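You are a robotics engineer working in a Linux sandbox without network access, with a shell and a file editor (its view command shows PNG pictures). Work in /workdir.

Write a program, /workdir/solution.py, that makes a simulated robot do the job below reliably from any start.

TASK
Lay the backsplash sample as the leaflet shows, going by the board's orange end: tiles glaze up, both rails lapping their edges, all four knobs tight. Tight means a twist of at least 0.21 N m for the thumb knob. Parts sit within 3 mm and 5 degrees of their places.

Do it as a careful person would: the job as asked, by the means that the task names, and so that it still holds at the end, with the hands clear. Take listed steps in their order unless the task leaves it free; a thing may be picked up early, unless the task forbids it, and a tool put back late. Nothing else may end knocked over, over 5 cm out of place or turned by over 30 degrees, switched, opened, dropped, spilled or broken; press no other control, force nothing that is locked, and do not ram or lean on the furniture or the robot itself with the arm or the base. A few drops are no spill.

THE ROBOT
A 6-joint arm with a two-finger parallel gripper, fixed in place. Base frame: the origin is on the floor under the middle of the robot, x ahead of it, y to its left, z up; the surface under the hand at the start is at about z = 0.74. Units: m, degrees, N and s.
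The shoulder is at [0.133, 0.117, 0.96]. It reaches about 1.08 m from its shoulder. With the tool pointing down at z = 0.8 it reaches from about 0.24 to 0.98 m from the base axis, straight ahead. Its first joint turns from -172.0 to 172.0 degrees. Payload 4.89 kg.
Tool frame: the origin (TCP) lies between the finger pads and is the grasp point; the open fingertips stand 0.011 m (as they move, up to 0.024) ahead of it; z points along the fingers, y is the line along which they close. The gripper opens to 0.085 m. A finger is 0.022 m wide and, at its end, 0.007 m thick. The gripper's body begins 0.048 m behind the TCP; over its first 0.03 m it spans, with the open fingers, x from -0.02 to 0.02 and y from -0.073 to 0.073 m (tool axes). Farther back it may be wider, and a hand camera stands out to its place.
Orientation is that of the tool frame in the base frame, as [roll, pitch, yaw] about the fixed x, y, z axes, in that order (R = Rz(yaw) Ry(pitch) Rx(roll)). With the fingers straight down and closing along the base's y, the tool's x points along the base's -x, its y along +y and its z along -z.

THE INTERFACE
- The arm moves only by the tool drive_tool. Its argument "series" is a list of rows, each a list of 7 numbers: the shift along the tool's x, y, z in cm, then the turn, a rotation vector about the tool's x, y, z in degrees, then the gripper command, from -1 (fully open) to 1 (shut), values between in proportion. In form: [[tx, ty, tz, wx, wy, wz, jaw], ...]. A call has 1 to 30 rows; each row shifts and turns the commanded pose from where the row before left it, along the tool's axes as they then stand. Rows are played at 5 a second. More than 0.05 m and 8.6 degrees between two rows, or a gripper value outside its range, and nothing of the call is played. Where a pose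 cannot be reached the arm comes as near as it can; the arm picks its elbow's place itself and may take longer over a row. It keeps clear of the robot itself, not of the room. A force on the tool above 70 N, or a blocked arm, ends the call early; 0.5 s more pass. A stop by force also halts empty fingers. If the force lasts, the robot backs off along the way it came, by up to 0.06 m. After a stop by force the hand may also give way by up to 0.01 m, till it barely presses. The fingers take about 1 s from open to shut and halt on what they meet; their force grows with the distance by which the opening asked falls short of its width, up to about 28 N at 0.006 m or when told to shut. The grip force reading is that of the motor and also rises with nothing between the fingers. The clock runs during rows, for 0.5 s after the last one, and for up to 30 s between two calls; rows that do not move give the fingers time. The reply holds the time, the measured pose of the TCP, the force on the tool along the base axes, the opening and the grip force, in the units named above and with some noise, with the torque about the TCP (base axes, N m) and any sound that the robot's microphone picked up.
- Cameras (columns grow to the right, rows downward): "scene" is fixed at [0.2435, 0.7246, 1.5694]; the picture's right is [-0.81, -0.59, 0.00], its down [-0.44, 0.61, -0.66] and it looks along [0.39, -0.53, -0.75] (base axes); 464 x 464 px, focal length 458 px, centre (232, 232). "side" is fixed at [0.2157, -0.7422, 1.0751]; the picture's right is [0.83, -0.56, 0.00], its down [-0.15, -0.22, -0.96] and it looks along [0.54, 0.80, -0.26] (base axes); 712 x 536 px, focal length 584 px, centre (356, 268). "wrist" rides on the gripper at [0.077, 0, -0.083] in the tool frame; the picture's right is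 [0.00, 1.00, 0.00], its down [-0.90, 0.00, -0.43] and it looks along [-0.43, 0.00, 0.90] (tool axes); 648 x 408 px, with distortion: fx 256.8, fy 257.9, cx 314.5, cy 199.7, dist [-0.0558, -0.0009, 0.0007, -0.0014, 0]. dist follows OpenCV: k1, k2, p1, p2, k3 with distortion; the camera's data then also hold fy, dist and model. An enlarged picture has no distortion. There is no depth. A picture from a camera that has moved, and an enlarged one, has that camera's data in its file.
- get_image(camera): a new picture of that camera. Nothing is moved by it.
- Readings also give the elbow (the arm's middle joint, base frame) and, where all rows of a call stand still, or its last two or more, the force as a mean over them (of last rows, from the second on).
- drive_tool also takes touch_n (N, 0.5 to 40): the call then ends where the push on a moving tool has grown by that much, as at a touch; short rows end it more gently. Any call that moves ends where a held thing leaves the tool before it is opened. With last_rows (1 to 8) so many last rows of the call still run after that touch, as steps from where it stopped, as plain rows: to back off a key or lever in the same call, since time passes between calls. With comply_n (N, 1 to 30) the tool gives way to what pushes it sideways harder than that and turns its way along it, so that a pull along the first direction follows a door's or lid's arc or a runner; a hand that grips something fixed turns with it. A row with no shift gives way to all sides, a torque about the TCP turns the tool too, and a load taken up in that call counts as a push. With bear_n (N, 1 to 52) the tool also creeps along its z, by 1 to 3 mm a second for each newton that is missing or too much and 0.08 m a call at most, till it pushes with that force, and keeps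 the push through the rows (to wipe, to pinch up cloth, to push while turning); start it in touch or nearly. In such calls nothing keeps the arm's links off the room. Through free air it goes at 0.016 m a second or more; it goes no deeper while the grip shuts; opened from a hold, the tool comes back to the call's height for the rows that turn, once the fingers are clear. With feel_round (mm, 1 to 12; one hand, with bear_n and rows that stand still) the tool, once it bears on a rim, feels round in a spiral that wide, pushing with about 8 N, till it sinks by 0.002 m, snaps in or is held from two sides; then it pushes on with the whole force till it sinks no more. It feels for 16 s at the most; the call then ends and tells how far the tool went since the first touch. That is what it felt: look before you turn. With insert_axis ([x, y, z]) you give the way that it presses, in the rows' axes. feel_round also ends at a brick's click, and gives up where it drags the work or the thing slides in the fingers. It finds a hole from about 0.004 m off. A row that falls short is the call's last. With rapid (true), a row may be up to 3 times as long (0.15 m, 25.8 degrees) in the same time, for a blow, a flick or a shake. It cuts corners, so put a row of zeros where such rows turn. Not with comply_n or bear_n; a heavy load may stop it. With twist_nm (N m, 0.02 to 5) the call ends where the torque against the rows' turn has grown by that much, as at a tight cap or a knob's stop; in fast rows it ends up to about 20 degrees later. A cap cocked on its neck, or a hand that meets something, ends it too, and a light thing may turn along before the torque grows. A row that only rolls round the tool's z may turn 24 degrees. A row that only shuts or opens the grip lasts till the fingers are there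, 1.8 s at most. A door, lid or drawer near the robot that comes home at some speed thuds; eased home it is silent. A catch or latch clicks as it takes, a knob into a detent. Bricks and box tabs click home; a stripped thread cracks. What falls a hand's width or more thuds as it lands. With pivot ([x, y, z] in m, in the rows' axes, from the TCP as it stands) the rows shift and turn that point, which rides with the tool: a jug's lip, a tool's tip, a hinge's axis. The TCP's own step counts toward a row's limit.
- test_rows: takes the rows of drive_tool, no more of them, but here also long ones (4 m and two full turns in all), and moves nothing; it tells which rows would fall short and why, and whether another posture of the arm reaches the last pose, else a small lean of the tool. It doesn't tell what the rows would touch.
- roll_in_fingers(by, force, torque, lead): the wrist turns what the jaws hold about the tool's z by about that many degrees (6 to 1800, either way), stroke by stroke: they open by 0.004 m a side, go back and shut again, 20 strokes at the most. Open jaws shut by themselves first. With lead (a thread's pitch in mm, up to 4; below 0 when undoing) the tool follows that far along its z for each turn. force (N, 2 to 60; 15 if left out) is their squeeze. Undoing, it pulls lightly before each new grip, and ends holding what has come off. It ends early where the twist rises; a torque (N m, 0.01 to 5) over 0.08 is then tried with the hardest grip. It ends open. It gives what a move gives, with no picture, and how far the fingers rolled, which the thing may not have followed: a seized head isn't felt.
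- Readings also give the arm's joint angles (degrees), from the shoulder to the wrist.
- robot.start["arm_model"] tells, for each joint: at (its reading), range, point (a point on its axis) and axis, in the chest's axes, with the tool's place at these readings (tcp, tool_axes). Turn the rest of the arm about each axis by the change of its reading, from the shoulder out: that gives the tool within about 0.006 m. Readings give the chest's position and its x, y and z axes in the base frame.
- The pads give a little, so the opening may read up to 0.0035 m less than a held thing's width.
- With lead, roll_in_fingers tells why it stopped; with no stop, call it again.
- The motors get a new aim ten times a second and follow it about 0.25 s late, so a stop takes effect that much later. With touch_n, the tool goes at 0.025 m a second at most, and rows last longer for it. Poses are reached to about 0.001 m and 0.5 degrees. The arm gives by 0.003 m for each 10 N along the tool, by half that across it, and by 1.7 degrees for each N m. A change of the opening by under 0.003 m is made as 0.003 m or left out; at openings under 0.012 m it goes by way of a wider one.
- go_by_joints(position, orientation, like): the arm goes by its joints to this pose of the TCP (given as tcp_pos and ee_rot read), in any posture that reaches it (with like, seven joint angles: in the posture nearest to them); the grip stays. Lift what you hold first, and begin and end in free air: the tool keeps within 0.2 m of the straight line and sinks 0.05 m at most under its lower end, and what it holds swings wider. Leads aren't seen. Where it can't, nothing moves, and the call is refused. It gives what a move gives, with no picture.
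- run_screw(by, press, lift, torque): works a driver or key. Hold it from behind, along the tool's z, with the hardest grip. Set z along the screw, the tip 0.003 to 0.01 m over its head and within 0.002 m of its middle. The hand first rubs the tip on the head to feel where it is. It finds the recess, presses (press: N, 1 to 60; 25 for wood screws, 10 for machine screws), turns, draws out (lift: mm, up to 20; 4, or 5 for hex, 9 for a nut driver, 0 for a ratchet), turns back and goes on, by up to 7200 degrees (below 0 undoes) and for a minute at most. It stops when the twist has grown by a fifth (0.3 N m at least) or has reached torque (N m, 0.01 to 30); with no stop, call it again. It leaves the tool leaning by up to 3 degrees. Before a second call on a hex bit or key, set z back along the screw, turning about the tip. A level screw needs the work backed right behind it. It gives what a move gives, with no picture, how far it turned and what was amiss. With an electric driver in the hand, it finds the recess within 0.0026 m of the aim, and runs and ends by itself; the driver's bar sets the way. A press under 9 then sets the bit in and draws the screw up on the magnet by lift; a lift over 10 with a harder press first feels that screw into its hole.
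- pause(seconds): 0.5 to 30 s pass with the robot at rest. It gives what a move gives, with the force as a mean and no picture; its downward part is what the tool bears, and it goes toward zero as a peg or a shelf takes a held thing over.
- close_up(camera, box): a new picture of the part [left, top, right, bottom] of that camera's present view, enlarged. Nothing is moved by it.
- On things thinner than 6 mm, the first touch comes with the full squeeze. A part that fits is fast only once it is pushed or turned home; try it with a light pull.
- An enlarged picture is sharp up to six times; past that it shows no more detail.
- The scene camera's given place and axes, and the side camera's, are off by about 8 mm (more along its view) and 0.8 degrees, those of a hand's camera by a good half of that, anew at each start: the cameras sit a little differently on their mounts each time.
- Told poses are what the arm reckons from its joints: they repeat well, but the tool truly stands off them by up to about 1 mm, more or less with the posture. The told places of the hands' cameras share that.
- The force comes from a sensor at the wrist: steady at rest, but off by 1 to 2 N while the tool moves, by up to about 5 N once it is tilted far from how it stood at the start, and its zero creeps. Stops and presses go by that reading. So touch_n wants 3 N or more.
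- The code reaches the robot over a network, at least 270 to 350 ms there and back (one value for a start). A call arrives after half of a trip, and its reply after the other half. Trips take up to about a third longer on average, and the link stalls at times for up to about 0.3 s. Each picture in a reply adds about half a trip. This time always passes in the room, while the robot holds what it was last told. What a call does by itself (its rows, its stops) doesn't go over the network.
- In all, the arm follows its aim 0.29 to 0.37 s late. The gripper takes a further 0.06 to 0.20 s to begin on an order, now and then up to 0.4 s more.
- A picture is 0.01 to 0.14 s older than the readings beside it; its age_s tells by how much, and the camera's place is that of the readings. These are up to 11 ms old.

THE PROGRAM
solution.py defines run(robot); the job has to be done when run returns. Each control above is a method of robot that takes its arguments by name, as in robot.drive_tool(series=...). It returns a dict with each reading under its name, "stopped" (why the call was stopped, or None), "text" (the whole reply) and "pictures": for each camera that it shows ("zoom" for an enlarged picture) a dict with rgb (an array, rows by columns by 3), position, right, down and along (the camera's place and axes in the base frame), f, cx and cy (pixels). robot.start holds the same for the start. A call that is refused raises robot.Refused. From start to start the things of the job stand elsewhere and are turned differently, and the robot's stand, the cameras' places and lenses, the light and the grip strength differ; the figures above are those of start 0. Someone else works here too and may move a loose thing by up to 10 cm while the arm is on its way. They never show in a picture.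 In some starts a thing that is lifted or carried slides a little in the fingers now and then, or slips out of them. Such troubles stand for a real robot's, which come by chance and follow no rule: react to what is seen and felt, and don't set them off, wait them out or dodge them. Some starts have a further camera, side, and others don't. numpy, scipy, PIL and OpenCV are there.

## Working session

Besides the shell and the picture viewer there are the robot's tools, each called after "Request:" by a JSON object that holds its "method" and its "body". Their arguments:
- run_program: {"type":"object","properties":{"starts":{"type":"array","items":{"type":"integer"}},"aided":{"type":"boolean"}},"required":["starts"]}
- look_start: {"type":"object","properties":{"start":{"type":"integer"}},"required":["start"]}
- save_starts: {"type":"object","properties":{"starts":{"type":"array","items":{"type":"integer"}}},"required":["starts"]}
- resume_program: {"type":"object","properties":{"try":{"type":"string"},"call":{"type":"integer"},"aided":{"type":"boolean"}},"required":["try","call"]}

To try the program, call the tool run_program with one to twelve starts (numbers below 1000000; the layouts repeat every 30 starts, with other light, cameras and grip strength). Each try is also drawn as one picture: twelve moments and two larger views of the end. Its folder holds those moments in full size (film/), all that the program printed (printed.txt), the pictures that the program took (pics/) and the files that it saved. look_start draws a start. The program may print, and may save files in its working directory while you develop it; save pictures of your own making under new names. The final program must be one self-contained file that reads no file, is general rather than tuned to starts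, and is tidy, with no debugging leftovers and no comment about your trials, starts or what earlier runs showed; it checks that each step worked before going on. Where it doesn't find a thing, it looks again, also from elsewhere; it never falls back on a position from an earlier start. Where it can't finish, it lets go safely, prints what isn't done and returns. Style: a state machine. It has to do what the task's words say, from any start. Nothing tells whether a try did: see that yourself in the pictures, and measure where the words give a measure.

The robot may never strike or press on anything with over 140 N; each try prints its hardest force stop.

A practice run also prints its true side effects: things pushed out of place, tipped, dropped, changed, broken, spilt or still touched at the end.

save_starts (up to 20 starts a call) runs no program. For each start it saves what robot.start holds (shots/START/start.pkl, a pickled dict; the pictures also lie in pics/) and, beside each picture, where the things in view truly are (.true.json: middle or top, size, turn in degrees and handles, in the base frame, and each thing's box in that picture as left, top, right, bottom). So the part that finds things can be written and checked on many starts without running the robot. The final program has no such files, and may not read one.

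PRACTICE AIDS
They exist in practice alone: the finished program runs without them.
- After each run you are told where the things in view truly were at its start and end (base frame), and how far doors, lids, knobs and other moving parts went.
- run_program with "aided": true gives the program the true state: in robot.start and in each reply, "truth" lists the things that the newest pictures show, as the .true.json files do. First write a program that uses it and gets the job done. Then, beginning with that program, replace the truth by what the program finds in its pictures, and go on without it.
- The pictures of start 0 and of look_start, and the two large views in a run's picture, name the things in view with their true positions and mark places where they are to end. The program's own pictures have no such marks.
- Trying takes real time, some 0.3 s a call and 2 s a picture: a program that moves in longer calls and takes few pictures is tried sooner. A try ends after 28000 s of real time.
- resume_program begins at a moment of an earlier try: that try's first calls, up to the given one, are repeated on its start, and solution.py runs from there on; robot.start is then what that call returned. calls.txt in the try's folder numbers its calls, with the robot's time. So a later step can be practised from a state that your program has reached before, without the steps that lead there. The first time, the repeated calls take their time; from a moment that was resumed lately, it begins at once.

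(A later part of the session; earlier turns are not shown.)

```bash
cd /workdir && wc -l src/*.py && cat src/a_head.py src/b_vision.py
```

```text
  279 src/a_head.py
  377 src/b_vision.py
  169 src/c_map.py
  171 src/d_arm.py
  302 src/e_table.py
  206 src/f_hand.py
  438 src/g_job.py
 1942 total
"""Lays the backsplash sample: tiles into their pockets, rails over the studs, knobs tight.

The work is a state machine (class Job). Everything is found with the wrist camera: a survey from
above maps the table, and edge fits in close pictures give the poses that are gripped and laid.
Lengths are in metres and angles in degrees, in the base frame unless a name says otherwise.
"""
import itertools
from collections import Counter, namedtuple

import cv2
import numpy as np
from scipy.ndimage import gaussian_filter1d
from scipy.spatial.transform import Rotation

# ---------------------------------------------------------------------------------------------
# The kit. The board's frame lies on its floor, in the middle of the ribs; x points away from the
# orange end. A part's frame lies in the middle of its top; x runs along it, a rail's lip is at +y.
# ---------------------------------------------------------------------------------------------

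TABLE_Z = 0.740
BOARD_X, BOARD_Y, BOARD_THICK, BOARD_ROUND = (-0.2028, 0.1828), 0.112, 0.020, 0.001
ORANGE_X = -0.190
RIB_WIDTH, RIB_HEIGHT = 0.003, 0.004
RIBS = [((-0.1755, y), (0.1755, y)) for y in (-0.0825, 0.0825)] + [
    ((side * x0, y0), (side * x1, y1)) for side in (-1, 1) for x0, y0, x1, y1 in (
        (0.0105, -0.0825, 0.0105, 0.0825), (0.1755, -0.0825, 0.1755, 0.0825),
        (0.0655, -0.0275, 0.0655, 0.0825), (0.1205, -0.0825, 0.1205, 0.0275),
        (0.0655, 0.0275, 0.1755, 0.0275), (0.0105, -0.0275, 0.1205, -0.0275))]
STUDS = [(x, y) for y in (-0.0975, 0.0975) for x in (-0.130, 0.130)]
STUD_RADIUS, STUD_HEIGHT = 0.004, 0.028

SIZE = {"liner": (0.160, 0.016, 0.013), "blue": (0.050, 0.050, 0.013),
        "green": (0.105, 0.050, 0.013), "white": (0.105, 0.050, 0.013),
        "rail": (0.340, 0.034, 0.017), "knob": (0.0295, 0.0295, 0.017)}
TILES = ("liner", "blue", "green", "white")
SAME_AFTER = {"knob": 15, "blue": 90, "liner": 180, "green": 180, "white": 180, "rail": 360}  # turns
GLAZE_DEPTH, GLAZE_ROUND, CLAY_SHOWS_FROM = 0.008, 0.0025, 0.007
RAIL_HOLES, RAIL_HOLE_RADIUS = ((-0.130, -0.0055), (0.130, -0.0055)), 0.005
RAIL_LIP_WIDTH, RAIL_LIP_THICK = 0.011, 0.004
KNOB_BORE_RADIUS, KNOB_COLLAR_RADIUS, KNOB_GRIP_HEIGHT = 0.0042, 0.0095, 0.012

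# The leaflet's steps, in its order: what goes where on the board, and how it is turned.
Slot = namedtuple("Slot", "kind x y angle")
SLOTS = [Slot("liner", 0.0, 0.0, 90), Slot("blue", -0.093, 0.0, 0), Slot("blue", 0.093, 0.0, 0),
         Slot("green", -0.1205, 0.055, 0), Slot("green", -0.0655, -0.055, 0),
         Slot("green", 0.038, 0.0275, 90), Slot("green", 0.148, -0.0275, 90),
         Slot("white", -0.038, 0.0275, 90), Slot("white", -0.148, -0.0275, 90),
         Slot("white", 0.1205, 0.055, 0), Slot("white", 0.0655, -0.055, 0),
         Slot("rail", 0.0, 0.092, 180), Slot("rail", 0.0, -0.092, 0),
         *[Slot("knob", x, y, 0) for x, y in STUDS]]

LEAFLET_HALF_WIDTH, LEAFLET_DEPTH, LEAFLET_HEIGHT, LEAFLET_SLOPE = 0.21, 0.18, 0.27, 62


class Trouble(Exception):
    """A step went otherwise than planned; the job looks at the table afresh."""


# ---------------------------------------------------------------------------------------------
# Geometry
# ---------------------------------------------------------------------------------------------

UP = np.array([0.0, 0.0, 1.0])
UPRIGHT = np.eye(3)
FAN = np.stack([np.cos(np.radians(np.arange(0, 360, 0.5))),
                np.sin(np.radians(np.arange(0, 360, 0.5)))], axis=1)


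def rotation(vector):
    return Rotation.from_rotvec(vector, degrees=True).as_matrix()


def rotation_vector(matrix):
    return Rotation.from_matrix(matrix).as_rotvec(degrees=True)


def about_z(angle):
    return rotation([0.0, 0.0, angle])


def heading(angle):
    return about_z(angle)[:, 0]


def angle_of(vector):
    return float(np.degrees(np.arctan2(vector[1], vector[0])))


def wrap(angle, period=360):
    return (angle + period / 2) % period - period / 2


def unit(vectors):
    return vectors / np.maximum(np.linalg.norm(vectors, axis=-1, keepdims=True), 1e-12)


def lattice(*axes):
    return np.array(list(itertools.product(*axes)), float)


def ring(radius, z, count=24):
    return np.column_stack([radius * FAN[::len(FAN) // count], np.full(count, z)])


def gap(moving, fixed, shifts=((0.0, 0.0),), swept=False):
    """Distance in plan between two convex point sets, for each shift (or sweep) of the first."""
    room = (FAN @ fixed[:, :2].T).min(axis=1) - (FAN @ moving[:, :2].T).max(axis=1)
    advance = np.asarray(shifts)[:, :2] @ FAN.T
    return (room - (np.maximum(advance, 0) if swept else advance)).max(axis=1)


def below(points, z):
    """What is lower than z of a convex point set."""
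    low, high = points[points[:, 2] < z][:, None], points[points[:, 2] >= z][None]
    cuts = low + (high - low) * ((z - low[..., 2:]) / (high - low)[..., 2:])
    return np.vstack([low[:, 0], cuts.reshape(-1, 3)])


class Frame:
    """A rigid pose: origin p and axes R."""

    def __init__(self, p, R):
        self.p, self.R = np.array(p, float), np.array(R, float)

    def __matmul__(self, other):
        return Frame(self.outer(other.p), self.R @ other.R)

    def inverse(self):
        return Frame(-self.R.T @ self.p, self.R.T)

    def outer(self, points):
        return np.asarray(points) @ self.R.T + self.p

    def inner(self, points):
        return (np.asarray(points) - self.p) @ self.R

    def nudged(self, shift, turn=(0.0, 0.0, 0.0)):
        """The frame shifted along and turned about its own axes."""
        return self @ Frame(shift, rotation(turn))

    @property
    def angle(self):
        return angle_of(self.R[:, 0])

    @property
    def slant(self):
        return float(np.degrees(np.arccos(min(1.0, abs(self.R[2, 2])))))


def level(x, y, z, angle=0.0):
    return Frame([x, y, z], about_z(angle))


def body_of(kind):
    """Corner points of a part, in its own frame."""
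    length, width, height = SIZE[kind]
    if kind == "knob":
        return np.vstack([ring(width / 2, z) for z in (0.0, -height)])
    section = [(-width / 2, 0.0), (-width / 2, -height), (width / 2, 0.0)]
    if kind == "rail":
        section += [(width / 2, -RAIL_LIP_THICK), (width / 2 - RAIL_LIP_WIDTH, -height)]
    else:
        section += [(width / 2, -height)]
    return np.array([(end * length / 2, y, z) for end in (-1, 1) for y, z in section])


def attitude_of(up):
    """Axes, in a part's frame, of the face that looks most nearly this way: z out of it, x along it."""
    axis = np.argmax(abs(up))
    normal, along = np.sign(up[axis]) * np.eye(3)[axis], np.eye(3)[2 if axis == 0 else 0]
    return np.column_stack([along, np.cross(normal, along), normal])


def attitudes_of(kind):
    """The ways that a part may lie after a fall, upright first."""
    sides = {"knob": (90,), "rail": (90,), "liner": (90, 270)}.get(kind, ())
    return [attitude_of(up) for up in (UP, -UP, *map(heading, sides))]


def upper_face(kind, attitude):
    """Frame and size of the block that the fingers can grip of a part lying in this attitude."""
    length, width, height = SIZE[kind]
    lip = RAIL_LIP_WIDTH if kind == "rail" and attitude[2, 2] < 1 else 0.0
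    block = lattice((-length / 2, length / 2), (-width / 2, width / 2 - lip),
                    (0.0, -KNOB_GRIP_HEIGHT if kind == "knob" else -height)) @ attitude
    return Frame(attitude @ [*block.mean(axis=0)[:2], block[:, 2].max()], attitude), np.ptp(block, axis=0)


class Part:
    def __init__(self, kind, frame):
        self.kind, self.frame = kind, frame
        self.measured = False  # whether the frame is known well enough to grip the part

    @property
    def body(self):
        return self.frame.outer(body_of(self.kind))

    @property
    def attitude(self):
        return attitude_of(self.frame.R[2])

    @property
    def upright(self):
        return self.attitude[2, 2] > 0

    @property
    def tipped(self):
        """Whether it is a rail that has rolled onto its lip."""
        return self.kind == "rail" and self.frame.R[2, 1] < -0.5

    @property
    def top(self):
        return self.frame @ upper_face(self.kind, self.attitude)[0]


def resting(kind, attitude, x, y, floor, angle):
    """A part that lies in an attitude on a level floor, with the middle of its upper face at x, y."""
    frame = level(x, y, 0.0, angle) @ upper_face(kind, attitude)[0].inverse()
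    return Part(kind, Frame(frame.p + (floor - frame.outer(body_of(kind))[:, 2].min()) * UP, frame.R))


def seat_of(slot):
    """The pose of a laid part in the board's frame."""
    under = SIZE["rail"][2] if slot.kind == "knob" else 0.0
    return level(slot.x, slot.y, under + SIZE[slot.kind][2], slot.angle)


BOARD_BODY = lattice(BOARD_X, (-BOARD_Y, BOARD_Y), (0.0, -BOARD_THICK))
STUD_BODIES = [np.vstack([ring(STUD_RADIUS, z, 8) for z in (0.0, STUD_HEIGHT)]) + [x, y, 0.0]
               for x, y in STUDS]
LEAFLET_BODY = np.vstack([
    lattice((0.0, LEAFLET_DEPTH), (-LEAFLET_HALF_WIDTH, LEAFLET_HALF_WIDTH), (0.0,)),
    lattice((LEAFLET_HEIGHT / np.tan(np.radians(LEAFLET_SLOPE)), LEAFLET_DEPTH),
            (-LEAFLET_HALF_WIDTH, LEAFLET_HALF_WIDTH), (LEAFLET_HEIGHT,))])


def leaflet_distance(leaflet, points):
    """How far the nearest point is from the leaflet's stand (frame: middle of its foot, x back)."""
    x, y, z = leaflet.inner(points).T
    slope = np.radians(LEAFLET_SLOPE)
    return float(np.max([z * np.cos(slope) - x * np.sin(slope), x - LEAFLET_DEPTH,
                         abs(y) - LEAFLET_HALF_WIDTH, z - LEAFLET_HEIGHT], axis=0).min())


# ---------------------------------------------------------------------------------------------
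# The hand's shape, in the tool's frame
# ---------------------------------------------------------------------------------------------

WIDE_OPEN = 0.085
FINGER_HALF_WIDTH, PAD_THICK, FINGER_THICK = 0.011, 0.007, 0.014


def tip_ahead(opening):
    """How far the fingertips stand ahead of the TCP."""
    return float(np.interp(opening, [0.0, 0.0172, 0.0304, 0.0512, 0.0685, 0.0853],
                           [0.0239, 0.0242, 0.0233, 0.0206, 0.0166, 0.0107]))


def finger_bodies(opening):
    inner, tip, across = opening / 2, tip_ahead(opening), (-FINGER_HALF_WIDTH, FINGER_HALF_WIDTH)
    finger = np.vstack([lattice(across, (inner, inner + PAD_THICK), (tip,)),
                        lattice(across, (inner, inner + FINGER_THICK), (tip - 0.003, tip - 0.04))])
    return [finger, finger * [1, -1, 1]]


def gripper_bodies(opening):
    inner, tip = opening / 2, tip_ahead(opening)
    link = np.vstack([lattice((-0.02, 0.02), (inner, inner + 0.033), (tip - 0.040,)),
                      lattice((-0.02, 0.02), (0.009, 0.073), (-0.072,))])
    palm = lattice((-0.02, 0.02), (-0.04, 0.04), (-0.047, -0.072))
    return [*finger_bodies(opening), link, link * [1, -1, 1], palm]


CAMERA_AND_WRIST = np.vstack([lattice((0.055, 0.11), (-0.025, 0.025), (-0.06, -0.125)),
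                              lattice((-0.065,), (-0.025, 0.025), (-0.095, -0.15)),
                              *[ring(0.048, z, 12) for z in (-0.08, -0.13, -0.18)],
                              *[ring(0.065, z, 12) for z in (-0.21, -0.26, -0.31)]])


# ---------------------------------------------------------------------------------------------
# Pictures and edge fits
# ---------------------------------------------------------------------------------------------

Edges = namedtuple("Edges", "points along outward step weight")
Found = namedtuple("Found", "points across offsets weight strength slack")
Fit = namedtuple("Fit", "frame support")
Piece = namedtuple("Piece", "normals offsets rounding warm points along faces weight")

# The colour step to be expected across an edge, going outward, as weights on light, warmth and green.
ANY_STEP, DARKER, BRIGHTER = (0.0, 0.0, 0.0), (-2.0, 0.0, 0.0), (2.0, 0.0, 0.0)
REDDER, WARMER = (0.0, 0.8, -0.7), (0.0, 1.0, 0.0)
BLOOM = 0.0002  # by this much a shiny edge seems to stand out
EDGE_NOISE = 0.00015
LYING = (0.006, 0.006, 1e-5, 1e-3, 1e-3, 8.0)  # how far a fit may stray: on the level, or in all ways
ANYHOW = (0.006, 0.006, 0.006, 8.0, 8.0, 8.0)
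CONVINCING, PLAUSIBLE = 0.7, 0.55
SEEMS_HIGHER = {"blue": 0.0015, "green": 0.0011, "white": 0.0005, "knob": 0.0006}  # in a fit with free height
COLOUR_AXES = np.array([[0.2, 0.2, 0.2], [1.0, 0.0, -1.0], [-0.6, 1.2, -0.6]], np.float32)


def light_and_hue(rgb):
    """Light, warmth and green of colours; the latter two hardly change with shade."""
    hue = 130 * np.log(rgb + 20) @ COLOUR_AXES[1:].T
    return np.concatenate([rgb @ COLOUR_AXES[:1].T, hue], axis=-1)


class View:
    """A wrist picture, with the tool's pose and the camera's mount correction."""

    def __init__(self, picture, tool, opening, mount):
        self.rgb = picture["rgb"].astype(np.float32)
        axes = np.stack([picture["right"], picture["down"], picture["along"]], axis=1)
        self.told = Frame(picture["position"], Rotation.from_matrix(axes).as_matrix())
        self.focal, self.centre = picture["f"], np.array([picture["cx"], picture["cy"]]) - 0.5
        self.tool, self.opening = tool, opening
        self.remount(mount)

    def remount(self, mount):
        self.eye = self.told @ mount

    def project(self, points):
        local = self.eye.inner(points)
        pixels = local[..., :2] / np.maximum(local[..., 2:], 1e-3) * self.focal + self.centre
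        return np.clip(pixels, -2e4, 2e4).astype(np.float32)

    def sample(self, points, image=None):
        image = self.rgb if image is None else image
        return cv2.remap(image, self.project(points), None, cv2.INTER_LINEAR)

    def clear_mask(self, bodies=(), hand_margin=0.0015):
        """1 where neither the gripper nor one of the bodies is in the way."""
        mask = np.ones(self.rgb.shape[:2], np.float32)
        hand = [self.tool.outer(body) for body in gripper_bodies(self.opening)]
        for group, margin in ((hand, int(hand_margin / 0.1 * self.focal)), (bodies, 1)):
            for body in group:
                hull = cv2.convexHull(np.round(self.project(body)).astype(np.int32))
                cv2.fillConvexPoly(mask, hull, 0)
                cv2.polylines(mask, [hull], True, 0, 2 * margin + 1)
        return mask


def straight_edge(start, end, outward, step, weight=1.0, pitch=0.003):
    start, end = np.asarray(start, float), np.asarray(end, float)
    count = max(2, int(np.linalg.norm(end - start) / pitch))
    return Edges(np.linspace(start, end, count), *[np.tile(value, (count, 1)) for value in
                                                   (unit(end - start), outward, step)],
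                 np.full(count, weight / count))


def round_edge(centre, radius, step, weight=1.0, count=36):
    outward = ring(1.0, 0.0, count)
    return Edges(centre + radius * outward, np.cross(UP, outward), outward,
< truncated lines 362-404 >
...] = -KNOB_GRIP_HEIGHT
    rim.weight[facing] *= 0.3
    return joined([rim, round_edge(np.zeros(3), KNOB_BORE_RADIUS, ANY_STEP, 2.0)])


def held_edges(kind, eye):
    """A held part's edges. A tile's nearer ones count for more: its far end is easily taken for a rib."""
    edges = part_edges(kind, eye)
    distance = np.linalg.norm(edges.points - eye, axis=1)
    return edges._replace(weight=edges.weight * (distance.min() / distance) ** (4 if kind in TILES else 0))


def prism(outline, top, bottom, rounding=0.0, warm=False):
    """A convex piece of a part: its faces, and points along its edges with the two faces at each."""
    upper, lower = [np.column_stack([outline[:, :2], np.full(len(outline), z)]) for z in (top, bottom)]
    ahead = np.roll(upper, -1, axis=0) - upper
    sides, rows = unit(np.cross(ahead, UP)), []
    for i, side in enumerate(sides):
        for start, span, other in ((upper[i], ahead[i], UP), (lower[i], ahead[i], -UP),
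                                   (upper[i], lower[i] - upper[i], sides[i - 1])):
            length = np.linalg.norm(span)
            count = int(np.clip(length / 0.004, 1, 24))
            rows += [(start + (k + 0.5) / count * span, span / length, (side, other), length ** 0.7 / count)
                     for k in range(count)]
    return Piece(np.vstack([sides, UP, -UP]), np.append(np.sum(sides * upper, axis=1), [top, -bottom]),
                 rounding, warm, *map(np.array, zip(*rows)))


def pieces_of(kind):
    """A part as convex pieces; clay and brass are warm in colour."""
    length, width, height = SIZE[kind]
    if kind == "knob":
        return [prism(ring(width / 2, 0.0, 16), 0.0, -KNOB_GRIP_HEIGHT),
                prism(ring(KNOB_COLLAR_RADIUS, 0.0, 16), -KNOB_GRIP_HEIGHT, -height, warm=True)]
    outline = np.array([(-1, -1), (1, -1), (1, 1), (-1, 1)]) * [length / 2, width / 2]
    if kind == "rail":
        crease = width / 2 - RAIL_LIP_WIDTH
        return [prism(np.minimum(outline, [length, crease]), 0.0, -height),
                prism(np.maximum(outline, [-length, crease]), 0.0, -RAIL_LIP_THICK)]
    return [prism(outline, 0.0, -GLAZE_DEPTH, GLAZE_ROUND / 2), prism(outline, -GLAZE_DEPTH, -height, warm=True)]


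PIECES = {kind: pieces_of(kind) for kind in SIZE}
HOLES = {"rail": (RAIL_HOLES, RAIL_HOLE_RADIUS), "knob": (((0.0, 0.0),), KNOB_BORE_RADIUS)}


def encloses(kind, points):
    """Whether any of the points, in a part's frame, lies within its stuff."""
    holes, radius = HOLES.get(kind, ((), 0.0))
    for hole in holes:
        points = points[np.linalg.norm(points[:, :2] - hole, axis=1) > radius]
    return any((points @ piece.normals.T < piece.offsets).all(axis=1).any() for piece in PIECES[kind])


def in_sight(points, eye, piece):
    """For each point, whether its line to the eye passes the piece by."""
    room, speed = piece.offsets - points @ piece.normals.T, unit(eye - points) @ piece.normals.T
    meets = room / np.where(speed == 0, 1e-9, speed)
    enters = np.where(speed < 0, meets, 0.0).max(axis=1).clip(0)
    return np.where(speed >= 0, meets, np.inf).min(axis=1) < enters + 0.0005


def solid_edges(kind, eye):
    """The edges of a part that show from an eye on any side of it, in the part's frame."""
    edges = []
    for piece, other in itertools.permutations(PIECES[kind]):
        rays, corner = unit(eye - piece.points), piece.faces.sum(axis=1)
        facing = (np.einsum("nc,nfc->nf", rays, piece.faces) > 0).sum(axis=1)
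        outward = unit(np.cross(piece.along, rays))
        outward *= np.sign(np.sum(outward * corner, axis=1, keepdims=True))
        crease = (facing == 2) & (np.linalg.norm(corner, axis=1) < 1.5) & (piece.rounding == 0)
        edges.append(chosen(Edges(piece.points + piece.rounding * (outward - corner), piece.along, outward,
                                  np.zeros_like(outward), piece.weight * np.where(crease, 0.3, 1.0)),
                            ((facing == 1) | crease) & in_sight(piece.points, eye, other)))
    holes, radius = HOLES.get(kind, ((), 0.0))
    z = 0.0 if eye[2] > 0 else -SIZE[kind][2]
    return joined(edges + [round_edge([x, y, z], radius, ANY_STEP, 0.1, 12) for x, y in holes
                           if abs(unit(eye - [x, y, z])[2]) > 0.4])


def board_edges(eye):
    """The ribs' edges and the board's outline as they show from the eye, in the board's frame."""
    edges = block_edges(BOARD_X, (-BOARD_Y, BOARD_Y), eye, BOARD_ROUND, BOARD_THICK,
                        WARMER, WARMER, 0.2, 0.01)
    edges = [chosen(edge, (edge.points[:, 0] > ORANGE_X) | (abs(edge.points[:, 1]) > 0.06)) for edge in edges]
    for start, end in RIBS:
        start, end = np.array([*start, RIB_HEIGHT]), np.array([*end, RIB_HEIGHT])
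        along = unit(end - start)
        for outward in (np.cross(along, UP), np.cross(UP, along)):
            hidden_side = (eye - start) @ outward < RIB_WIDTH / 2
            shift = outward * RIB_WIDTH / 2
            edges.append(straight_edge(start + 0.005 * along + shift, end - 0.005 * along + shift,
                                       outward, DARKER, 1.0 if hidden_side else 0.3, 0.004))
    return joined(edges)


def measure_edges(view, mask, frame, edges, reach):
    """Seeks each visible edge point across its edge, up to reach from where the frame puts it."""
    points, along = frame.outer(edges.points), edges.along @ frame.R.T
    across = unit(np.cross(along, points - view.eye.p))
    across *= np.sign(np.sum(across * (edges.outward @ frame.R.T), axis=1, keepdims=True))
    nearby = points[:, None] + np.array([-0.001, 0.0, 0.001])[:, None] * across[:, None]
    seen = view.sample(nearby, mask).min(axis=1) > 0.99
    if not seen.any():
        return Found(points[seen], across[seen], *np.zeros((4, 0)))
    points, along, across, edges = points[seen], along[seen], across[seen], chosen(edges, seen)

    distance = view.eye.inner(points)[:, 2]
    pitch = float(np.median(distance)) / view.focal / 2
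    half = int(reach / pitch) + 2
    offsets = np.arange(-half - 5, half + 6) * pitch
    probes = points[:, None] + offsets[:, None] * across[:, None]
    profile = np.mean([view.sample(probes + k * pitch * along[:, None]) for k in (-2, 0, 2)], axis=0)
    slope = gaussian_filter1d(light_and_hue(profile), 1.8, axis=1, order=1)[:, 5:-5]
    response = np.where(edges.step.any(axis=1)[:, None], np.einsum("nsc,nc->ns", slope, edges.step),
                        np.linalg.norm(slope, axis=2))
    response *= view.sample(probes[:, 5:-5], mask) > 0.99
    before, middle, after = response[:, :-2], response[:, 1:-1], response[:, 2:]
    offsets = offsets[6:-6]
    peaks = middle * ((middle >= before) & (middle > after))
    rows, best = np.arange(len(points)), np.argmax(peaks * np.exp(-0.5 * (offsets / reach) ** 2), axis=1)
    before, middle, after = before[rows, best], middle[rows, best], after[rows, best]
    found = offsets[best] + pitch * np.clip(
        0.5 * (after - before) / np.maximum(2 * middle - before - after, 1e-6), -1, 1)
    return Found(points, across, found, edges.weight, np.clip((peaks[rows, best] - 0.7) / 1.5, 0, 1),
                 np.clip(distance / 0.13, 1.0, 1.7))


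def motion_rows(frame, found):
    """How a shift and a turn of the frame move the edge points across their edges."""
    across = found.across @ frame.R
    return np.hstack([across, np.radians(np.cross(frame.inner(found.points), across))])


def robust_step(rows, found, spread, drift, scale):
    """Least-squares step that sheds outliers; spread and drift are the prior's width and offset."""
    step = np.zeros(rows.shape[1])
    for tolerance in scale * np.array([1.0, 0.7, 0.5, 0.4, 0.4]):
        misfit = (found.offsets - rows @ step) / (tolerance * found.slack)
        trust = found.weight * found.strength / (1 + misfit ** 2) ** 2 / (EDGE_NOISE * found.slack) ** 2
        step = np.linalg.solve(rows.T @ (trust[:, None] * rows) + np.diag(1 / spread ** 2),
                               rows.T @ (trust * found.offsets) - drift / spread ** 2)
    in_place = (found.strength > 0.1) & (abs(found.offsets - rows @ step) < 0.0006 * found.slack)
    return step, float(np.average(in_place, weights=found.weight))


def fit_edges(views, model, guess, spread, reach, covers=()):
    """Fits a model's pose to its edges in the views.

    spread says how far the pose may stray from the guess, along and about each of its axes.
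    The fit's support is the share of the visible edges that were found in their place.
    """
    masks = [view.clear_mask(covers) for view in views]
    frame, spread = guess, np.array(spread, float)
    for span in (reach, reach, (reach + 0.0012) / 2, (reach + 0.0036) / 4, 0.0012, 0.0012):
        found = joined([measure_edges(view, mask, frame, model(frame.inner(view.eye.p)), span)
                        for view, mask in zip(views, masks)])
        if len(found.points) < 10:
            return Fit(guess, 0.0)
        moved = guess.inverse() @ frame
        step, support = robust_step(motion_rows(frame, found), found, spread,
                                    np.concatenate([moved.p, rotation_vector(moved.R)]), span)
        frame = frame.nudged(step[:3], step[3:])
    return Fit(frame, support)


def fit_part(views, kind, guess, spread, reach, covers=()):
    """Fits a part's pose; the spread is along and about the axes of its upper face."""
    part = Part(kind, guess)
    edges_of = part_edges if part.upright else solid_edges
    spread = (np.reshape(spread, (2, 3)) @ abs(part.attitude).T).ravel()
    return fit_edges(views, lambda eye: edges_of(kind, eye), guess, spread, reach, covers)


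def best_fit(views, part, covers):
    """The best of the fits that start from several turns of a roughly known part that lies flat."""
    turns = {"knob": (0,), "rail": (0, 180), "blue": (0, 15, -15)}.get(part.kind, (0, 5, -5))
    fits = [fit_part(views, part.kind, part.frame.nudged(np.zeros(3), turn * UP), LYING, reach, covers)
            for turn in turns for reach in (0.005, 0.011)]
    return max([fit_part(views, part.kind, fit.frame, LYING, 0.003, covers) for fit in fits],
               key=lambda fit: fit.support)


def right_way_up(views, kind, frame):
    """The share of a part's visible surface that is warm or not, as it should be in this pose."""
    agrees = []
    for view, (piece, other) in itertools.product(views, itertools.permutations(PIECES[kind])):
        eye = frame.inner(view.eye.p)
        points = (piece.points[:, None] - 0.002 * piece.faces[:, ::-1]).reshape(-1, 3)
        shown = np.sum(unit(eye - points) * piece.faces.reshape(-1, 3), axis=1) > 0.5
        points = frame.outer(points[shown & in_sight(points, eye, other)])[None]
        if points.size:
            red, green, blue = view.sample(points)[view.sample(points, view.clear_mask()) > 0.99].T
            agrees += list((red - blue > 0.12 * (red + green + blue)) == piece.warm)
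    return float(np.mean(agrees)) if agrees else 0.0


def search_pose(views, part, table):
    """The best fit near a roughly known place, with the part on any face, at any height and slant."""
    kind, place, found = part.kind, part.top, [Fit(part.frame, 0.0)]
    tilts = [np.zeros(3)] + [side * min(20, 2 / size) * axis for side in (1, -1)
                             for size, axis in zip(SIZE[kind], np.eye(3)[1::-1]) if size > 0.04]

    def fitted(frames, reaches):
        fits = [fit_edges(views, lambda eye: solid_edges(kind, eye), frame, ANYHOW, reach)
                for frame in frames for reach in reaches]
        return sorted((fit for fit in fits if table.admits(Part(kind, fit.frame))), key=lambda fit: -fit.support)

    ways = [(attitude, turn) for attitude in attitudes_of(kind) for turn in range(0, 360, {
        "rail": 180, "knob": 360 if attitude[2, 2] else 45}.get(kind, 360))]
    for attitude, turn in ways:
        guesses = [resting(kind, attitude, *place.p[:2], table.z + rise, place.angle + turn)
                   for rise in np.arange(0, 0.05, 0.011)]
        rough = fitted([guess.top.nudged(np.zeros(3), tilt) @ guess.top.inverse() @ guess.frame
                        for guess in guesses for tilt in tilts], (0.009,))[:5]
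        rough.append(fit_part(views, kind, guesses[0].frame, LYING, 0.009))
        found += [Fit(frame, support * right_way_up(views, kind, frame))
                  for frame, support in fitted([fit.frame for fit in rough], (0.003, 0.006))]
    best = max(found, key=lambda fit: fit.support + 0.1 * Part(kind, fit.frame).upright)
    return Fit(refined(views, Part(kind, best.frame), table.z), best.support)


def refined(views, part, table_z):
    """A closer fit of a part's pose; one that is all but at rest on the table is set on it."""
    kind = part.kind
    if kind == "knob":
        part = Part(kind, part.frame.nudged(np.zeros(3), angle_of(part.frame.R[2]) * UP))
    free = fit_part(views, kind, part.frame, ANYHOW, 0.002)
    part = Part(kind, free.frame)
    part.frame.p[2] -= SEEMS_HIGHER.get(kind, 0.0) * part.upright
    at_rest = resting(kind, part.attitude, *part.top.p[:2], table_z, part.top.angle)
    fit = fit_part(views, kind, at_rest.frame, LYING, 0.003)
    plainly_tilted = part.top.slant > 20 and fit.support < free.support - 0.15
    return fit.frame if part.top.p[2] - at_rest.top.p[2] < 0.0035 and not plainly_tilted else part.frame


def has_colour(views, kind, frame):
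    """Whether a tile's top has the colour of its kind; highlights may whiten much of it."""
    if kind not in ("blue", "green", "white") or not Part(kind, frame).upright:
        return True
    face = frame.outer(lattice(*[np.linspace(-0.45, 0.45, 12) * size for size in SIZE[kind][:2]], (0.0,)))[None]
    red, green, blue = np.vstack([view.sample(face)[view.sample(face, view.clear_mask()) > 0.99] for view in views]).T
    shares = {"blue": np.mean(blue > 1.25 * red), "green": np.mean((green > 1.12 * red) & (green > 1.08 * blue))}
    return shares[kind] > 0.1 if kind in shares else max(shares.values()) < 0.1


def fit_mount(views, board, mount):
    """Fits the board's pose and the camera's mount together, to views from several sides."""
    spread = np.array([0.01, 0.01, 1e-6, 1e-4, 1e-4, 2.0, 0.01, 0.01, 0.01, 1.0, 1.0, 1.0])
    for span in (0.016, 0.012, 0.008, 0.004, 0.002, 0.0012, 0.0012):
        finds, rows = [], []
        for view in views:
            view.remount(mount)
            mask = view.clear_mask([board.outer(stud) for stud in STUD_BODIES])
            finds.append(measure_edges(view, mask, board, board_edges(board.inner(view.eye.p)), span))
            rows.append(np.hstack([motion_rows(board, finds[-1]), -motion_rows(view.eye, finds[-1])]))
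        drift = np.concatenate([np.zeros(6), mount.p, rotation_vector(mount.R)])
        step, support = robust_step(np.vstack(rows), joined(finds), spread, drift, span)
        board, mount = board.nudged(step[:3], step[3:6]), mount.nudged(step[6:9], step[9:])
    return Fit(board, support), mount
```

```bash
cd /workdir && cat src/c_map.py src/d_arm.py
```

```text
# ---------------------------------------------------------------------------------------------
# The map of the table
# ---------------------------------------------------------------------------------------------

TABLE_COLOUR = np.array([150.0, 116.0, 84.0], np.float32)
MAP_CORNER, MAP_SHAPE, MAP_PITCH = np.array([0.30, -0.80]), (500, 880), 0.002


def ramp(values, low, high):
    return np.clip((values - low) / (high - low), 0, 1).astype(np.float32)


def largest_patch(mask):
    count, labels, stats, _ = cv2.connectedComponentsWithStats(mask.astype(np.uint8))
    return labels == 1 + np.argmax(stats[1:, cv2.CC_STAT_AREA]) if count > 1 else mask > 0


def cells_under(points):
    """Marks the map's cells under a convex point set."""
    corners = np.rint((points[:, :2] - MAP_CORNER) / MAP_PITCH)[:, ::-1].astype(np.int32)
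    return cv2.fillConvexPoly(np.zeros(MAP_SHAPE, np.uint8), cv2.convexHull(np.ascontiguousarray(corners)), 1)


class Mosaic:
    """The views seen from straight above on the plane at height z, sorted into colours.

    Each cell takes the median of the views, which rids it of the glaze's highlights.
    """

    def __init__(self, views, z, covers=()):
        cells = np.moveaxis(np.indices(MAP_SHAPE), 0, -1) * MAP_PITCH + MAP_CORNER
        points = np.dstack([cells, np.full(MAP_SHAPE, z)])
        colours, weights = [], []
        for view in views:
            colour = view.sample(points)
            steepness = unit(view.eye.p - points)[..., 2]
            seen = (view.sample(points, view.clear_mask(covers, 0.006)) > 0.99) & (steepness > 0.5)
            red, green, blue = np.moveaxis(colour, -1, 0)
            wood = seen & (red - blue > 0.25 * red) & (abs(green - (red + blue) / 2) < 0.2 * (red - blue))
            if wood.sum() > 2000:
                colours.append(colour * TABLE_COLOUR / np.median(colour[wood], axis=0))
                weights.append((seen * steepness ** 4).astype(np.float32))
        if not colours:
            raise Trouble("the table doesn't show in the pictures")
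        colours, weights = np.array(colours), np.array(weights)
        order = np.argsort(colours.sum(axis=-1), axis=0)
        piled = np.cumsum(np.take_along_axis(weights, order, axis=0), axis=0)
        median = np.take_along_axis(order, (piled < piled[-1] / 2).sum(axis=0)[None], axis=0)
        self.colour = np.take_along_axis(colours, median[..., None], axis=0)[0]
        self.colour[piled[-1] == 0] = 0
        self.like = {name: layer * (piled[-1] > 0) for name, layer in self.sorted_colours().items()}

    def sorted_colours(self):
        red, green, blue = np.moveaxis(self.colour, -1, 0)
        total = red + green + blue + 1
        light, warm, leafy = total / TABLE_COLOUR.sum(), (red - blue) / total, (green - red) / total
        grey = ramp(warm, 0.14, 0.09) * ramp(warm, -0.2, -0.12) * ramp(leafy, 0.08, 0.04)
        return {"table": ramp(abs(warm - 0.19), 0.06, 0.04) * ramp(abs(light - 1), 0.35, 0.25),
                "orange": ramp(warm, 0.27, 0.33) * ramp(light, 0.9, 1.0),
                "clay": ramp(abs(warm - 0.2), 0.08, 0.06) * ramp(light, 1.15, 1.3),
                "brass": ramp(warm, 0.08, 0.14) * ramp(warm + 2 * leafy, 0.01, 0.04),
                "green": ramp(leafy, 0.02, 0.06) * ramp((green - blue) / total, 0.0, 0.04),
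                "blue": ramp(warm, -0.08, -0.16), "white": ramp(light, 1.35, 1.6) * grey,
                "rail": ramp(light, 0.85, 1.05) * grey, "grey": grey,
                "dark": ramp(light, 1.0, 0.8) * grey, "sheen": ramp(light, 1.5, 1.1) * grey}

    @staticmethod
    def places(mask, stride=1):
        return np.argwhere(mask[::stride, ::stride]) * stride * MAP_PITCH + MAP_CORNER

    @staticmethod
    def look_up(layer, centres, angle, points):
        """The layer's values under the points, for each centre that they are laid out about."""
        places = centres[:, None] + np.asarray(points)[:, :2] @ about_z(angle)[:2, :2].T
        cells = np.rint((places - MAP_CORNER) / MAP_PITCH).astype(int)
        return layer[np.clip(cells[..., 0], 0, MAP_SHAPE[0] - 1), np.clip(cells[..., 1], 0, MAP_SHAPE[1] - 1)]

    def best_match(self, layer, centres, angles, inside, outside):
        """Score, centre and angle at which the layer is most present inside and absent outside."""
        best = (0.0, None, None)
        for angle in angles if len(centres) else ():
            scores = (self.look_up(layer, centres, angle, inside).mean(axis=1)
                      - self.look_up(layer, centres, angle, outside).mean(axis=1))
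            if scores.max() > best[0]:
                best = (scores.max(), centres[np.argmax(scores)], angle)
        return best

    def table_outline(self, board):
        """Convex outline of the bare wood that reaches up to the board."""
        wood = cv2.morphologyEx(np.uint8(self.like["table"] > 0.5), cv2.MORPH_OPEN, np.ones((15, 15)))
        labels = cv2.connectedComponents(wood)[1]
        around = cv2.dilate(cells_under(board.outer(BOARD_BODY)), np.ones((101, 101))) & wood
        if not around.any():
            raise Trouble("no table shows around the board")
        return cv2.convexHull(np.float32(self.places(np.isin(labels, labels[around > 0]))))[:, 0]

    def find_board(self):
        """Place and angle of the board, from its orange end and its outline; None if not seen."""
        orange = self.places(largest_patch(self.like["orange"] > 0.5))
        if len(orange) < 150:
            return None
        centres = orange.mean(axis=0) + lattice(*[np.arange(-0.012, 0.0121, 0.002)] * 2)
        outline = joined(block_edges(BOARD_X, (-BOARD_Y, BOARD_Y), UP, 0.0, 0.0, ANY_STEP, ANY_STEP, 1, 0.01))
        points, outward = outline.points[::2] - [ORANGE_X, 0, 0], outline.outward[::2]
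        inside, outside = [np.vstack([points + side * width * outward for width in (0.003, 0.009)])
                           for side in (-1, 1)]
        solid = np.maximum(self.like["grey"], self.like["orange"])
        score, centre, angle = self.best_match(solid, centres, np.arange(0, 360, 1.0), inside, outside)
        return (centre - ORANGE_X * heading(angle)[:2], angle) if score > 0.55 else None

    def find_leaflet(self):
        """Middle and facing of the leaflet's foot; None if not seen."""
        white = self.like["white"] > 0.5
        paper = white & largest_patch(cv2.dilate(np.uint8(white), np.ones((41, 1))))
        if paper.sum() * MAP_PITCH ** 2 < 0.02:
            return None
        rim = self.places(cv2.morphologyEx(np.uint8(paper), cv2.MORPH_GRADIENT, np.ones((3, 3))) > 0, 2)
        along = np.linspace(-1, 1, 41) * (LEAFLET_HALF_WIDTH - 0.008)
        beside = (-LEAFLET_HALF_WIDTH - 0.012, LEAFLET_HALF_WIDTH + 0.012)
        outside = np.vstack([lattice((-0.005,), along), lattice(np.linspace(0.004, 0.02, 5), beside)])
        score, centre, angle = self.best_match(np.float32(paper), rim, np.arange(-45, 46, 1.0),
                                               lattice((0.005, 0.012), along), outside)
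        return (centre, angle) if score > 0.6 else None

    def looks_of(self, kind, attitude, on_board):
        """The layer that a part shows in: its own colour, and its underside's if it is upset."""
        layer = self.like[{"knob": "dark", "liner": "dark" if on_board else "sheen"}.get(kind, kind)]
        if attitude[2, 2] > 0 or kind == "rail":
            return layer
        return np.minimum(1, layer + self.like["brass" if kind == "knob" else "clay"])

    def find_parts(self, kind, attitude, layer, allowed):
        """Score, x, y and angle of what has a part's outline in the layer, its middle on allowed cells."""
        length, width, _ = np.ptp(body_of(kind) @ attitude, axis=0)
        core = int(0.6 * width / MAP_PITCH)
        centres = self.places((cv2.blur(layer, (core, core)) > 0.55) & allowed, 1 if width < 0.03 else 2)
        if kind == "knob" and attitude[2, 2]:
            inside, angles = np.vstack([ring(0.007, 0.0, 8), ring(0.012, 0.0, 16)]), [0.0]
            sides = [round_edge(np.zeros(3), width / 2 + 0.002, ANY_STEP, count=24)]
        else:
            inside = lattice(np.linspace(-1, 1, 12) * (length / 2 - 0.004),
                             np.linspace(-1, 1, 4) * (width / 2 - 0.004))
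            angles = np.arange(0, 90 if length == width else 180, 0.25 / length)
            sides = [chosen(side, np.linspace(0, len(side.points) - 1, 6).astype(int)) for side in block_edges(
                (-length / 2, length / 2), (-width / 2, width / 2), UP, 0, 0, ANY_STEP, ANY_STEP, 1, 0.004)]
        outline, matches = joined(sides), []
        for angle in angles:
            fill = self.look_up(layer, centres, angle, inside).mean(axis=1)
            near = centres[fill > 0.7]
            within, beyond = [self.look_up(self.colour, near, angle, outline.points + reach * outline.outward)
                              for reach in (-0.004, 0.005)]
            contrast = np.linalg.norm((within - beyond) @ COLOUR_AXES.T, axis=-1)
            scores = fill[fill > 0.7] * np.mean(contrast / (contrast + 15), axis=1)
            matches += [(score, *centre, angle) for score, centre in zip(scores, near) if score > 0.48]
        found, matches = [], np.array(sorted(matches, reverse=True)).reshape(-1, 4)
        while len(matches):
            score, x, y, angle = matches[0]
            found.append((score, x, y, self.lip_side(x, y, angle) if kind == "rail" else angle))
            local = abs(level(x, y, 0.0, angle).inner(matches[:, 1:] * [1, 1, 0]))
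            matches = matches[(local[:, 0] > length / 2 + 0.4 * width) | (local[:, 1] > 0.85 * width)]
        return found

    def lip_side(self, x, y, angle):
        """A rail's angle, turned so that its holes are where the picture is darkest."""
        spots = [np.add(hole, (slide, 0)) for hole in RAIL_HOLES for slide in np.arange(-0.008, 0.009, 0.002)]
        return min((angle, angle + 180),
                   key=lambda turned: self.look_up(self.colour, np.array([[x, y]]), turned, spots).mean())


# ---------------------------------------------------------------------------------------------
# The arm
# ---------------------------------------------------------------------------------------------

STILL = Frame(np.zeros(3), np.eye(3))
FINGERS_DOWN = np.diag([-1.0, 1.0, -1.0])
SHOULDER = np.array([0.06, 0.0, 0.96])
ARM_FOLDED, ARM_LENGTH, ARM_SIDE_STEP, WRIST_STEP, HAND_LENGTH = 0.21, 0.811, 0.133, 0.0997, 0.242
WRIST_ROLL_LIMIT = 168
UPRIGHT_REACH = 0.910  # from the first joint's axis, with the fingers straight down
TOUCH_N = 3.5


def radius_of(points):
    return np.linalg.norm(np.asarray(points)[..., :2] - SHOULDER[:2], axis=-1)


def bearing_of(point):
    return angle_of(point - SHOULDER)


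class Pose(Frame):
    """A pose of the tool. At yaw 0 the camera faces +x; lean is a rotation vector about x and y."""

    def __init__(self, p, yaw, lean=(0.0, 0.0)):
        self.yaw, self.lean = float(yaw), np.array(lean, float)[:2]
        super().__init__(p, rotation([*self.lean, 0.0]) @ about_z(yaw) @ FINGERS_DOWN)

    def shifted(self, shift):
        return Pose(self.p + shift, self.yaw, self.lean)

    def toward(self, other, share):
        return Pose(self.p + share * (other.p - self.p), self.yaw + share * (other.yaw - self.yaw),
                    self.lean + share * (other.lean - self.lean))

    def steps_to(self, other, step):
        """Poses on the straight way to the other, with a gentle start and end."""
        turn = abs(other.yaw - self.yaw) + np.linalg.norm(other.lean - self.lean)
        count = max(1, int(np.ceil(np.linalg.norm(other.p - self.p) / step)), int(np.ceil(turn / 7.5)))
        shares = np.append(np.arange(count) + 0.5 if count > 2 else np.arange(1, count), count) / count
        return [self.toward(other, share) for share in shares]

    def wrist(self):
        """The first joint's angle, and the places of the wrist's hinge and of the forearm's end."""
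        centre = self.p - HAND_LENGTH * self.R[:, 2]
        first = bearing_of(centre) - np.degrees(np.arcsin(min(1.0, ARM_SIDE_STEP / radius_of(centre))))
        side = heading(first + 90)
        hinge = centre - WRIST_STEP * unit(np.cross(self.R[:, 2], side))
        return first, hinge, hinge - ARM_SIDE_STEP * side

    def within_reach(self):
        first, _, forearm = self.wrist()
        return (ARM_FOLDED <= np.linalg.norm(forearm - SHOULDER) <= ARM_LENGTH and radius_of(self.p) > 0.3
                and abs(self.yaw - first) <= WRIST_ROLL_LIMIT)


def pose_of(frame, yaw_near):
    """A frame of the tool as a pose, with the yaw that is nearest to the given one."""
    axis = np.cross(-UP, frame.R[:, 2])
    lean = unit(axis) * np.degrees(np.arcsin(min(1.0, np.linalg.norm(axis))))
    yaw = angle_of((rotation(-lean) @ frame.R @ FINGERS_DOWN)[:, 0])
    return Pose(frame.p, yaw_near + wrap(yaw - yaw_near), lean)


def leaning(lean, bearing):
    """The lean that swings the fingers out toward a bearing."""
    return -lean * heading(bearing + 90)


class Arm:
    """Drives the tool to poses. Rows are relative, so it keeps an estimate of the robot's aim."""

    def __init__(self, robot):
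        self.robot, self.reading = robot, robot.start
        self.opening = WIDE_OPEN
        self.mount = STILL
        self.take_stock()

    @property
    def tool(self):
        return Frame(self.reading["tcp_pos"],
                     Rotation.from_euler("xyz", self.reading["ee_rot"], degrees=True).as_matrix())

    @property
    def width(self):
        return self.reading["width"]

    def take_stock(self):
        """Takes the measured pose for the aim, after the robot has gone its own way."""
        joints = self.reading["joint angles"]
        self.aim = self.pose = pose_of(self.tool, joints[0] - joints[-1])

    def drive(self, steps, touch=None):
        """Plays the steps, one a row. Tells whether they ended at a touch."""
        jaw = float(np.clip(1 - 2 * self.opening / WIDE_OPEN, -1, 1))
        rows = [[*(100 * step.p).tolist(), *rotation_vector(step.R).tolist(), jaw] for step in steps]
        for first in range(0, len(rows), 30):
            try:
                self.reading = self.robot.drive_tool(series=rows[first:first + 30],
                                                     **({"touch_n": touch} if touch else {}))
            except self.robot.Refused as refusal:
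                self.take_stock()
                raise Trouble(f"a move was refused: {refusal}")
            stopped = self.reading["stopped"] or next((key for key in self.reading if "out of reach" in key), None)
            if stopped:
                self.take_stock()
                if "as was asked" not in stopped:
                    raise Trouble(stopped)
                return True
        return False

    def follow(self, poses, touch=None, pressing=False):
        """Goes through the poses. Tells whether it ended at a touch."""
        steps = [before.inverse() @ after for before, after in zip([self.aim, *poses], poses)]
        if self.drive([*steps, STILL], touch):
            self.pose = Pose(self.pose.p, poses[-1].yaw, poses[-1].lean)
            return True
        self.aim = self.pose = poses[-1]
        if not pressing:
            error = self.aim.inverse() @ self.tool
            self.aim = self.aim.nudged(0.6 * error.p, 0.6 * rotation_vector(error.R))
        return False

    def move(self, pose, step=0.035, touch=None, pressing=False):
        return self.follow(self.pose.steps_to(pose, step), touch, pressing)

    def is_at(self, pose, points, tolerance):
        error = self.tool.outer(points) - pose.outer(points)
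        return np.linalg.norm(error[:, :2], axis=1).max() < tolerance and abs(error[:, 2].mean()) < 2 * tolerance

    def settle(self, pose, points, tolerance):
        """Hops up and back till these points of the tool are in place; small steps would stick."""
        for hop in range(12):
            if self.is_at(pose, points, tolerance * 1.07 ** hop):
                break
            self.follow([pose.shifted(0.0025 * UP), pose])

    def feel_down(self, pose, beyond=0.007):
        """Goes down to meet something at the pose. Gives the touch's height over it, or None."""
        near = pose.shifted(0.005 * UP)
        touched = self.pose.p[2] > near.p[2] + 0.001 and self.move(near, 0.004, TOUCH_N + 1)
        if touched or self.move(pose.shifted(-beyond * UP), 0.001, TOUCH_N):
            return self.tool.p[2] - pose.p[2]
        return None

    def grip(self, opening):
        if opening != self.opening:
            self.opening = opening
            self.drive([STILL, STILL])

    def wait(self, seconds):
        self.drive([STILL] * round(5 * seconds))

    def roll(self, **options):
        try:
            self.reading = self.robot.roll_in_fingers(**options)
        except self.robot.Refused as refusal:
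            raise Trouble(f"rolling was refused: {refusal}")
        self.opening = self.width
        self.take_stock()
        return self.reading

    def look(self, box):
        """A picture of this part of the wrist camera's view; a washed-out one is taken again."""
        for _ in range(3):
            picture = self.robot.close_up(camera="wrist", box=list(box))["pictures"]["zoom"]
            if 35 < np.median(picture["rgb"]) < 235:
                break
        return View(picture, self.tool, self.width, self.mount)
```

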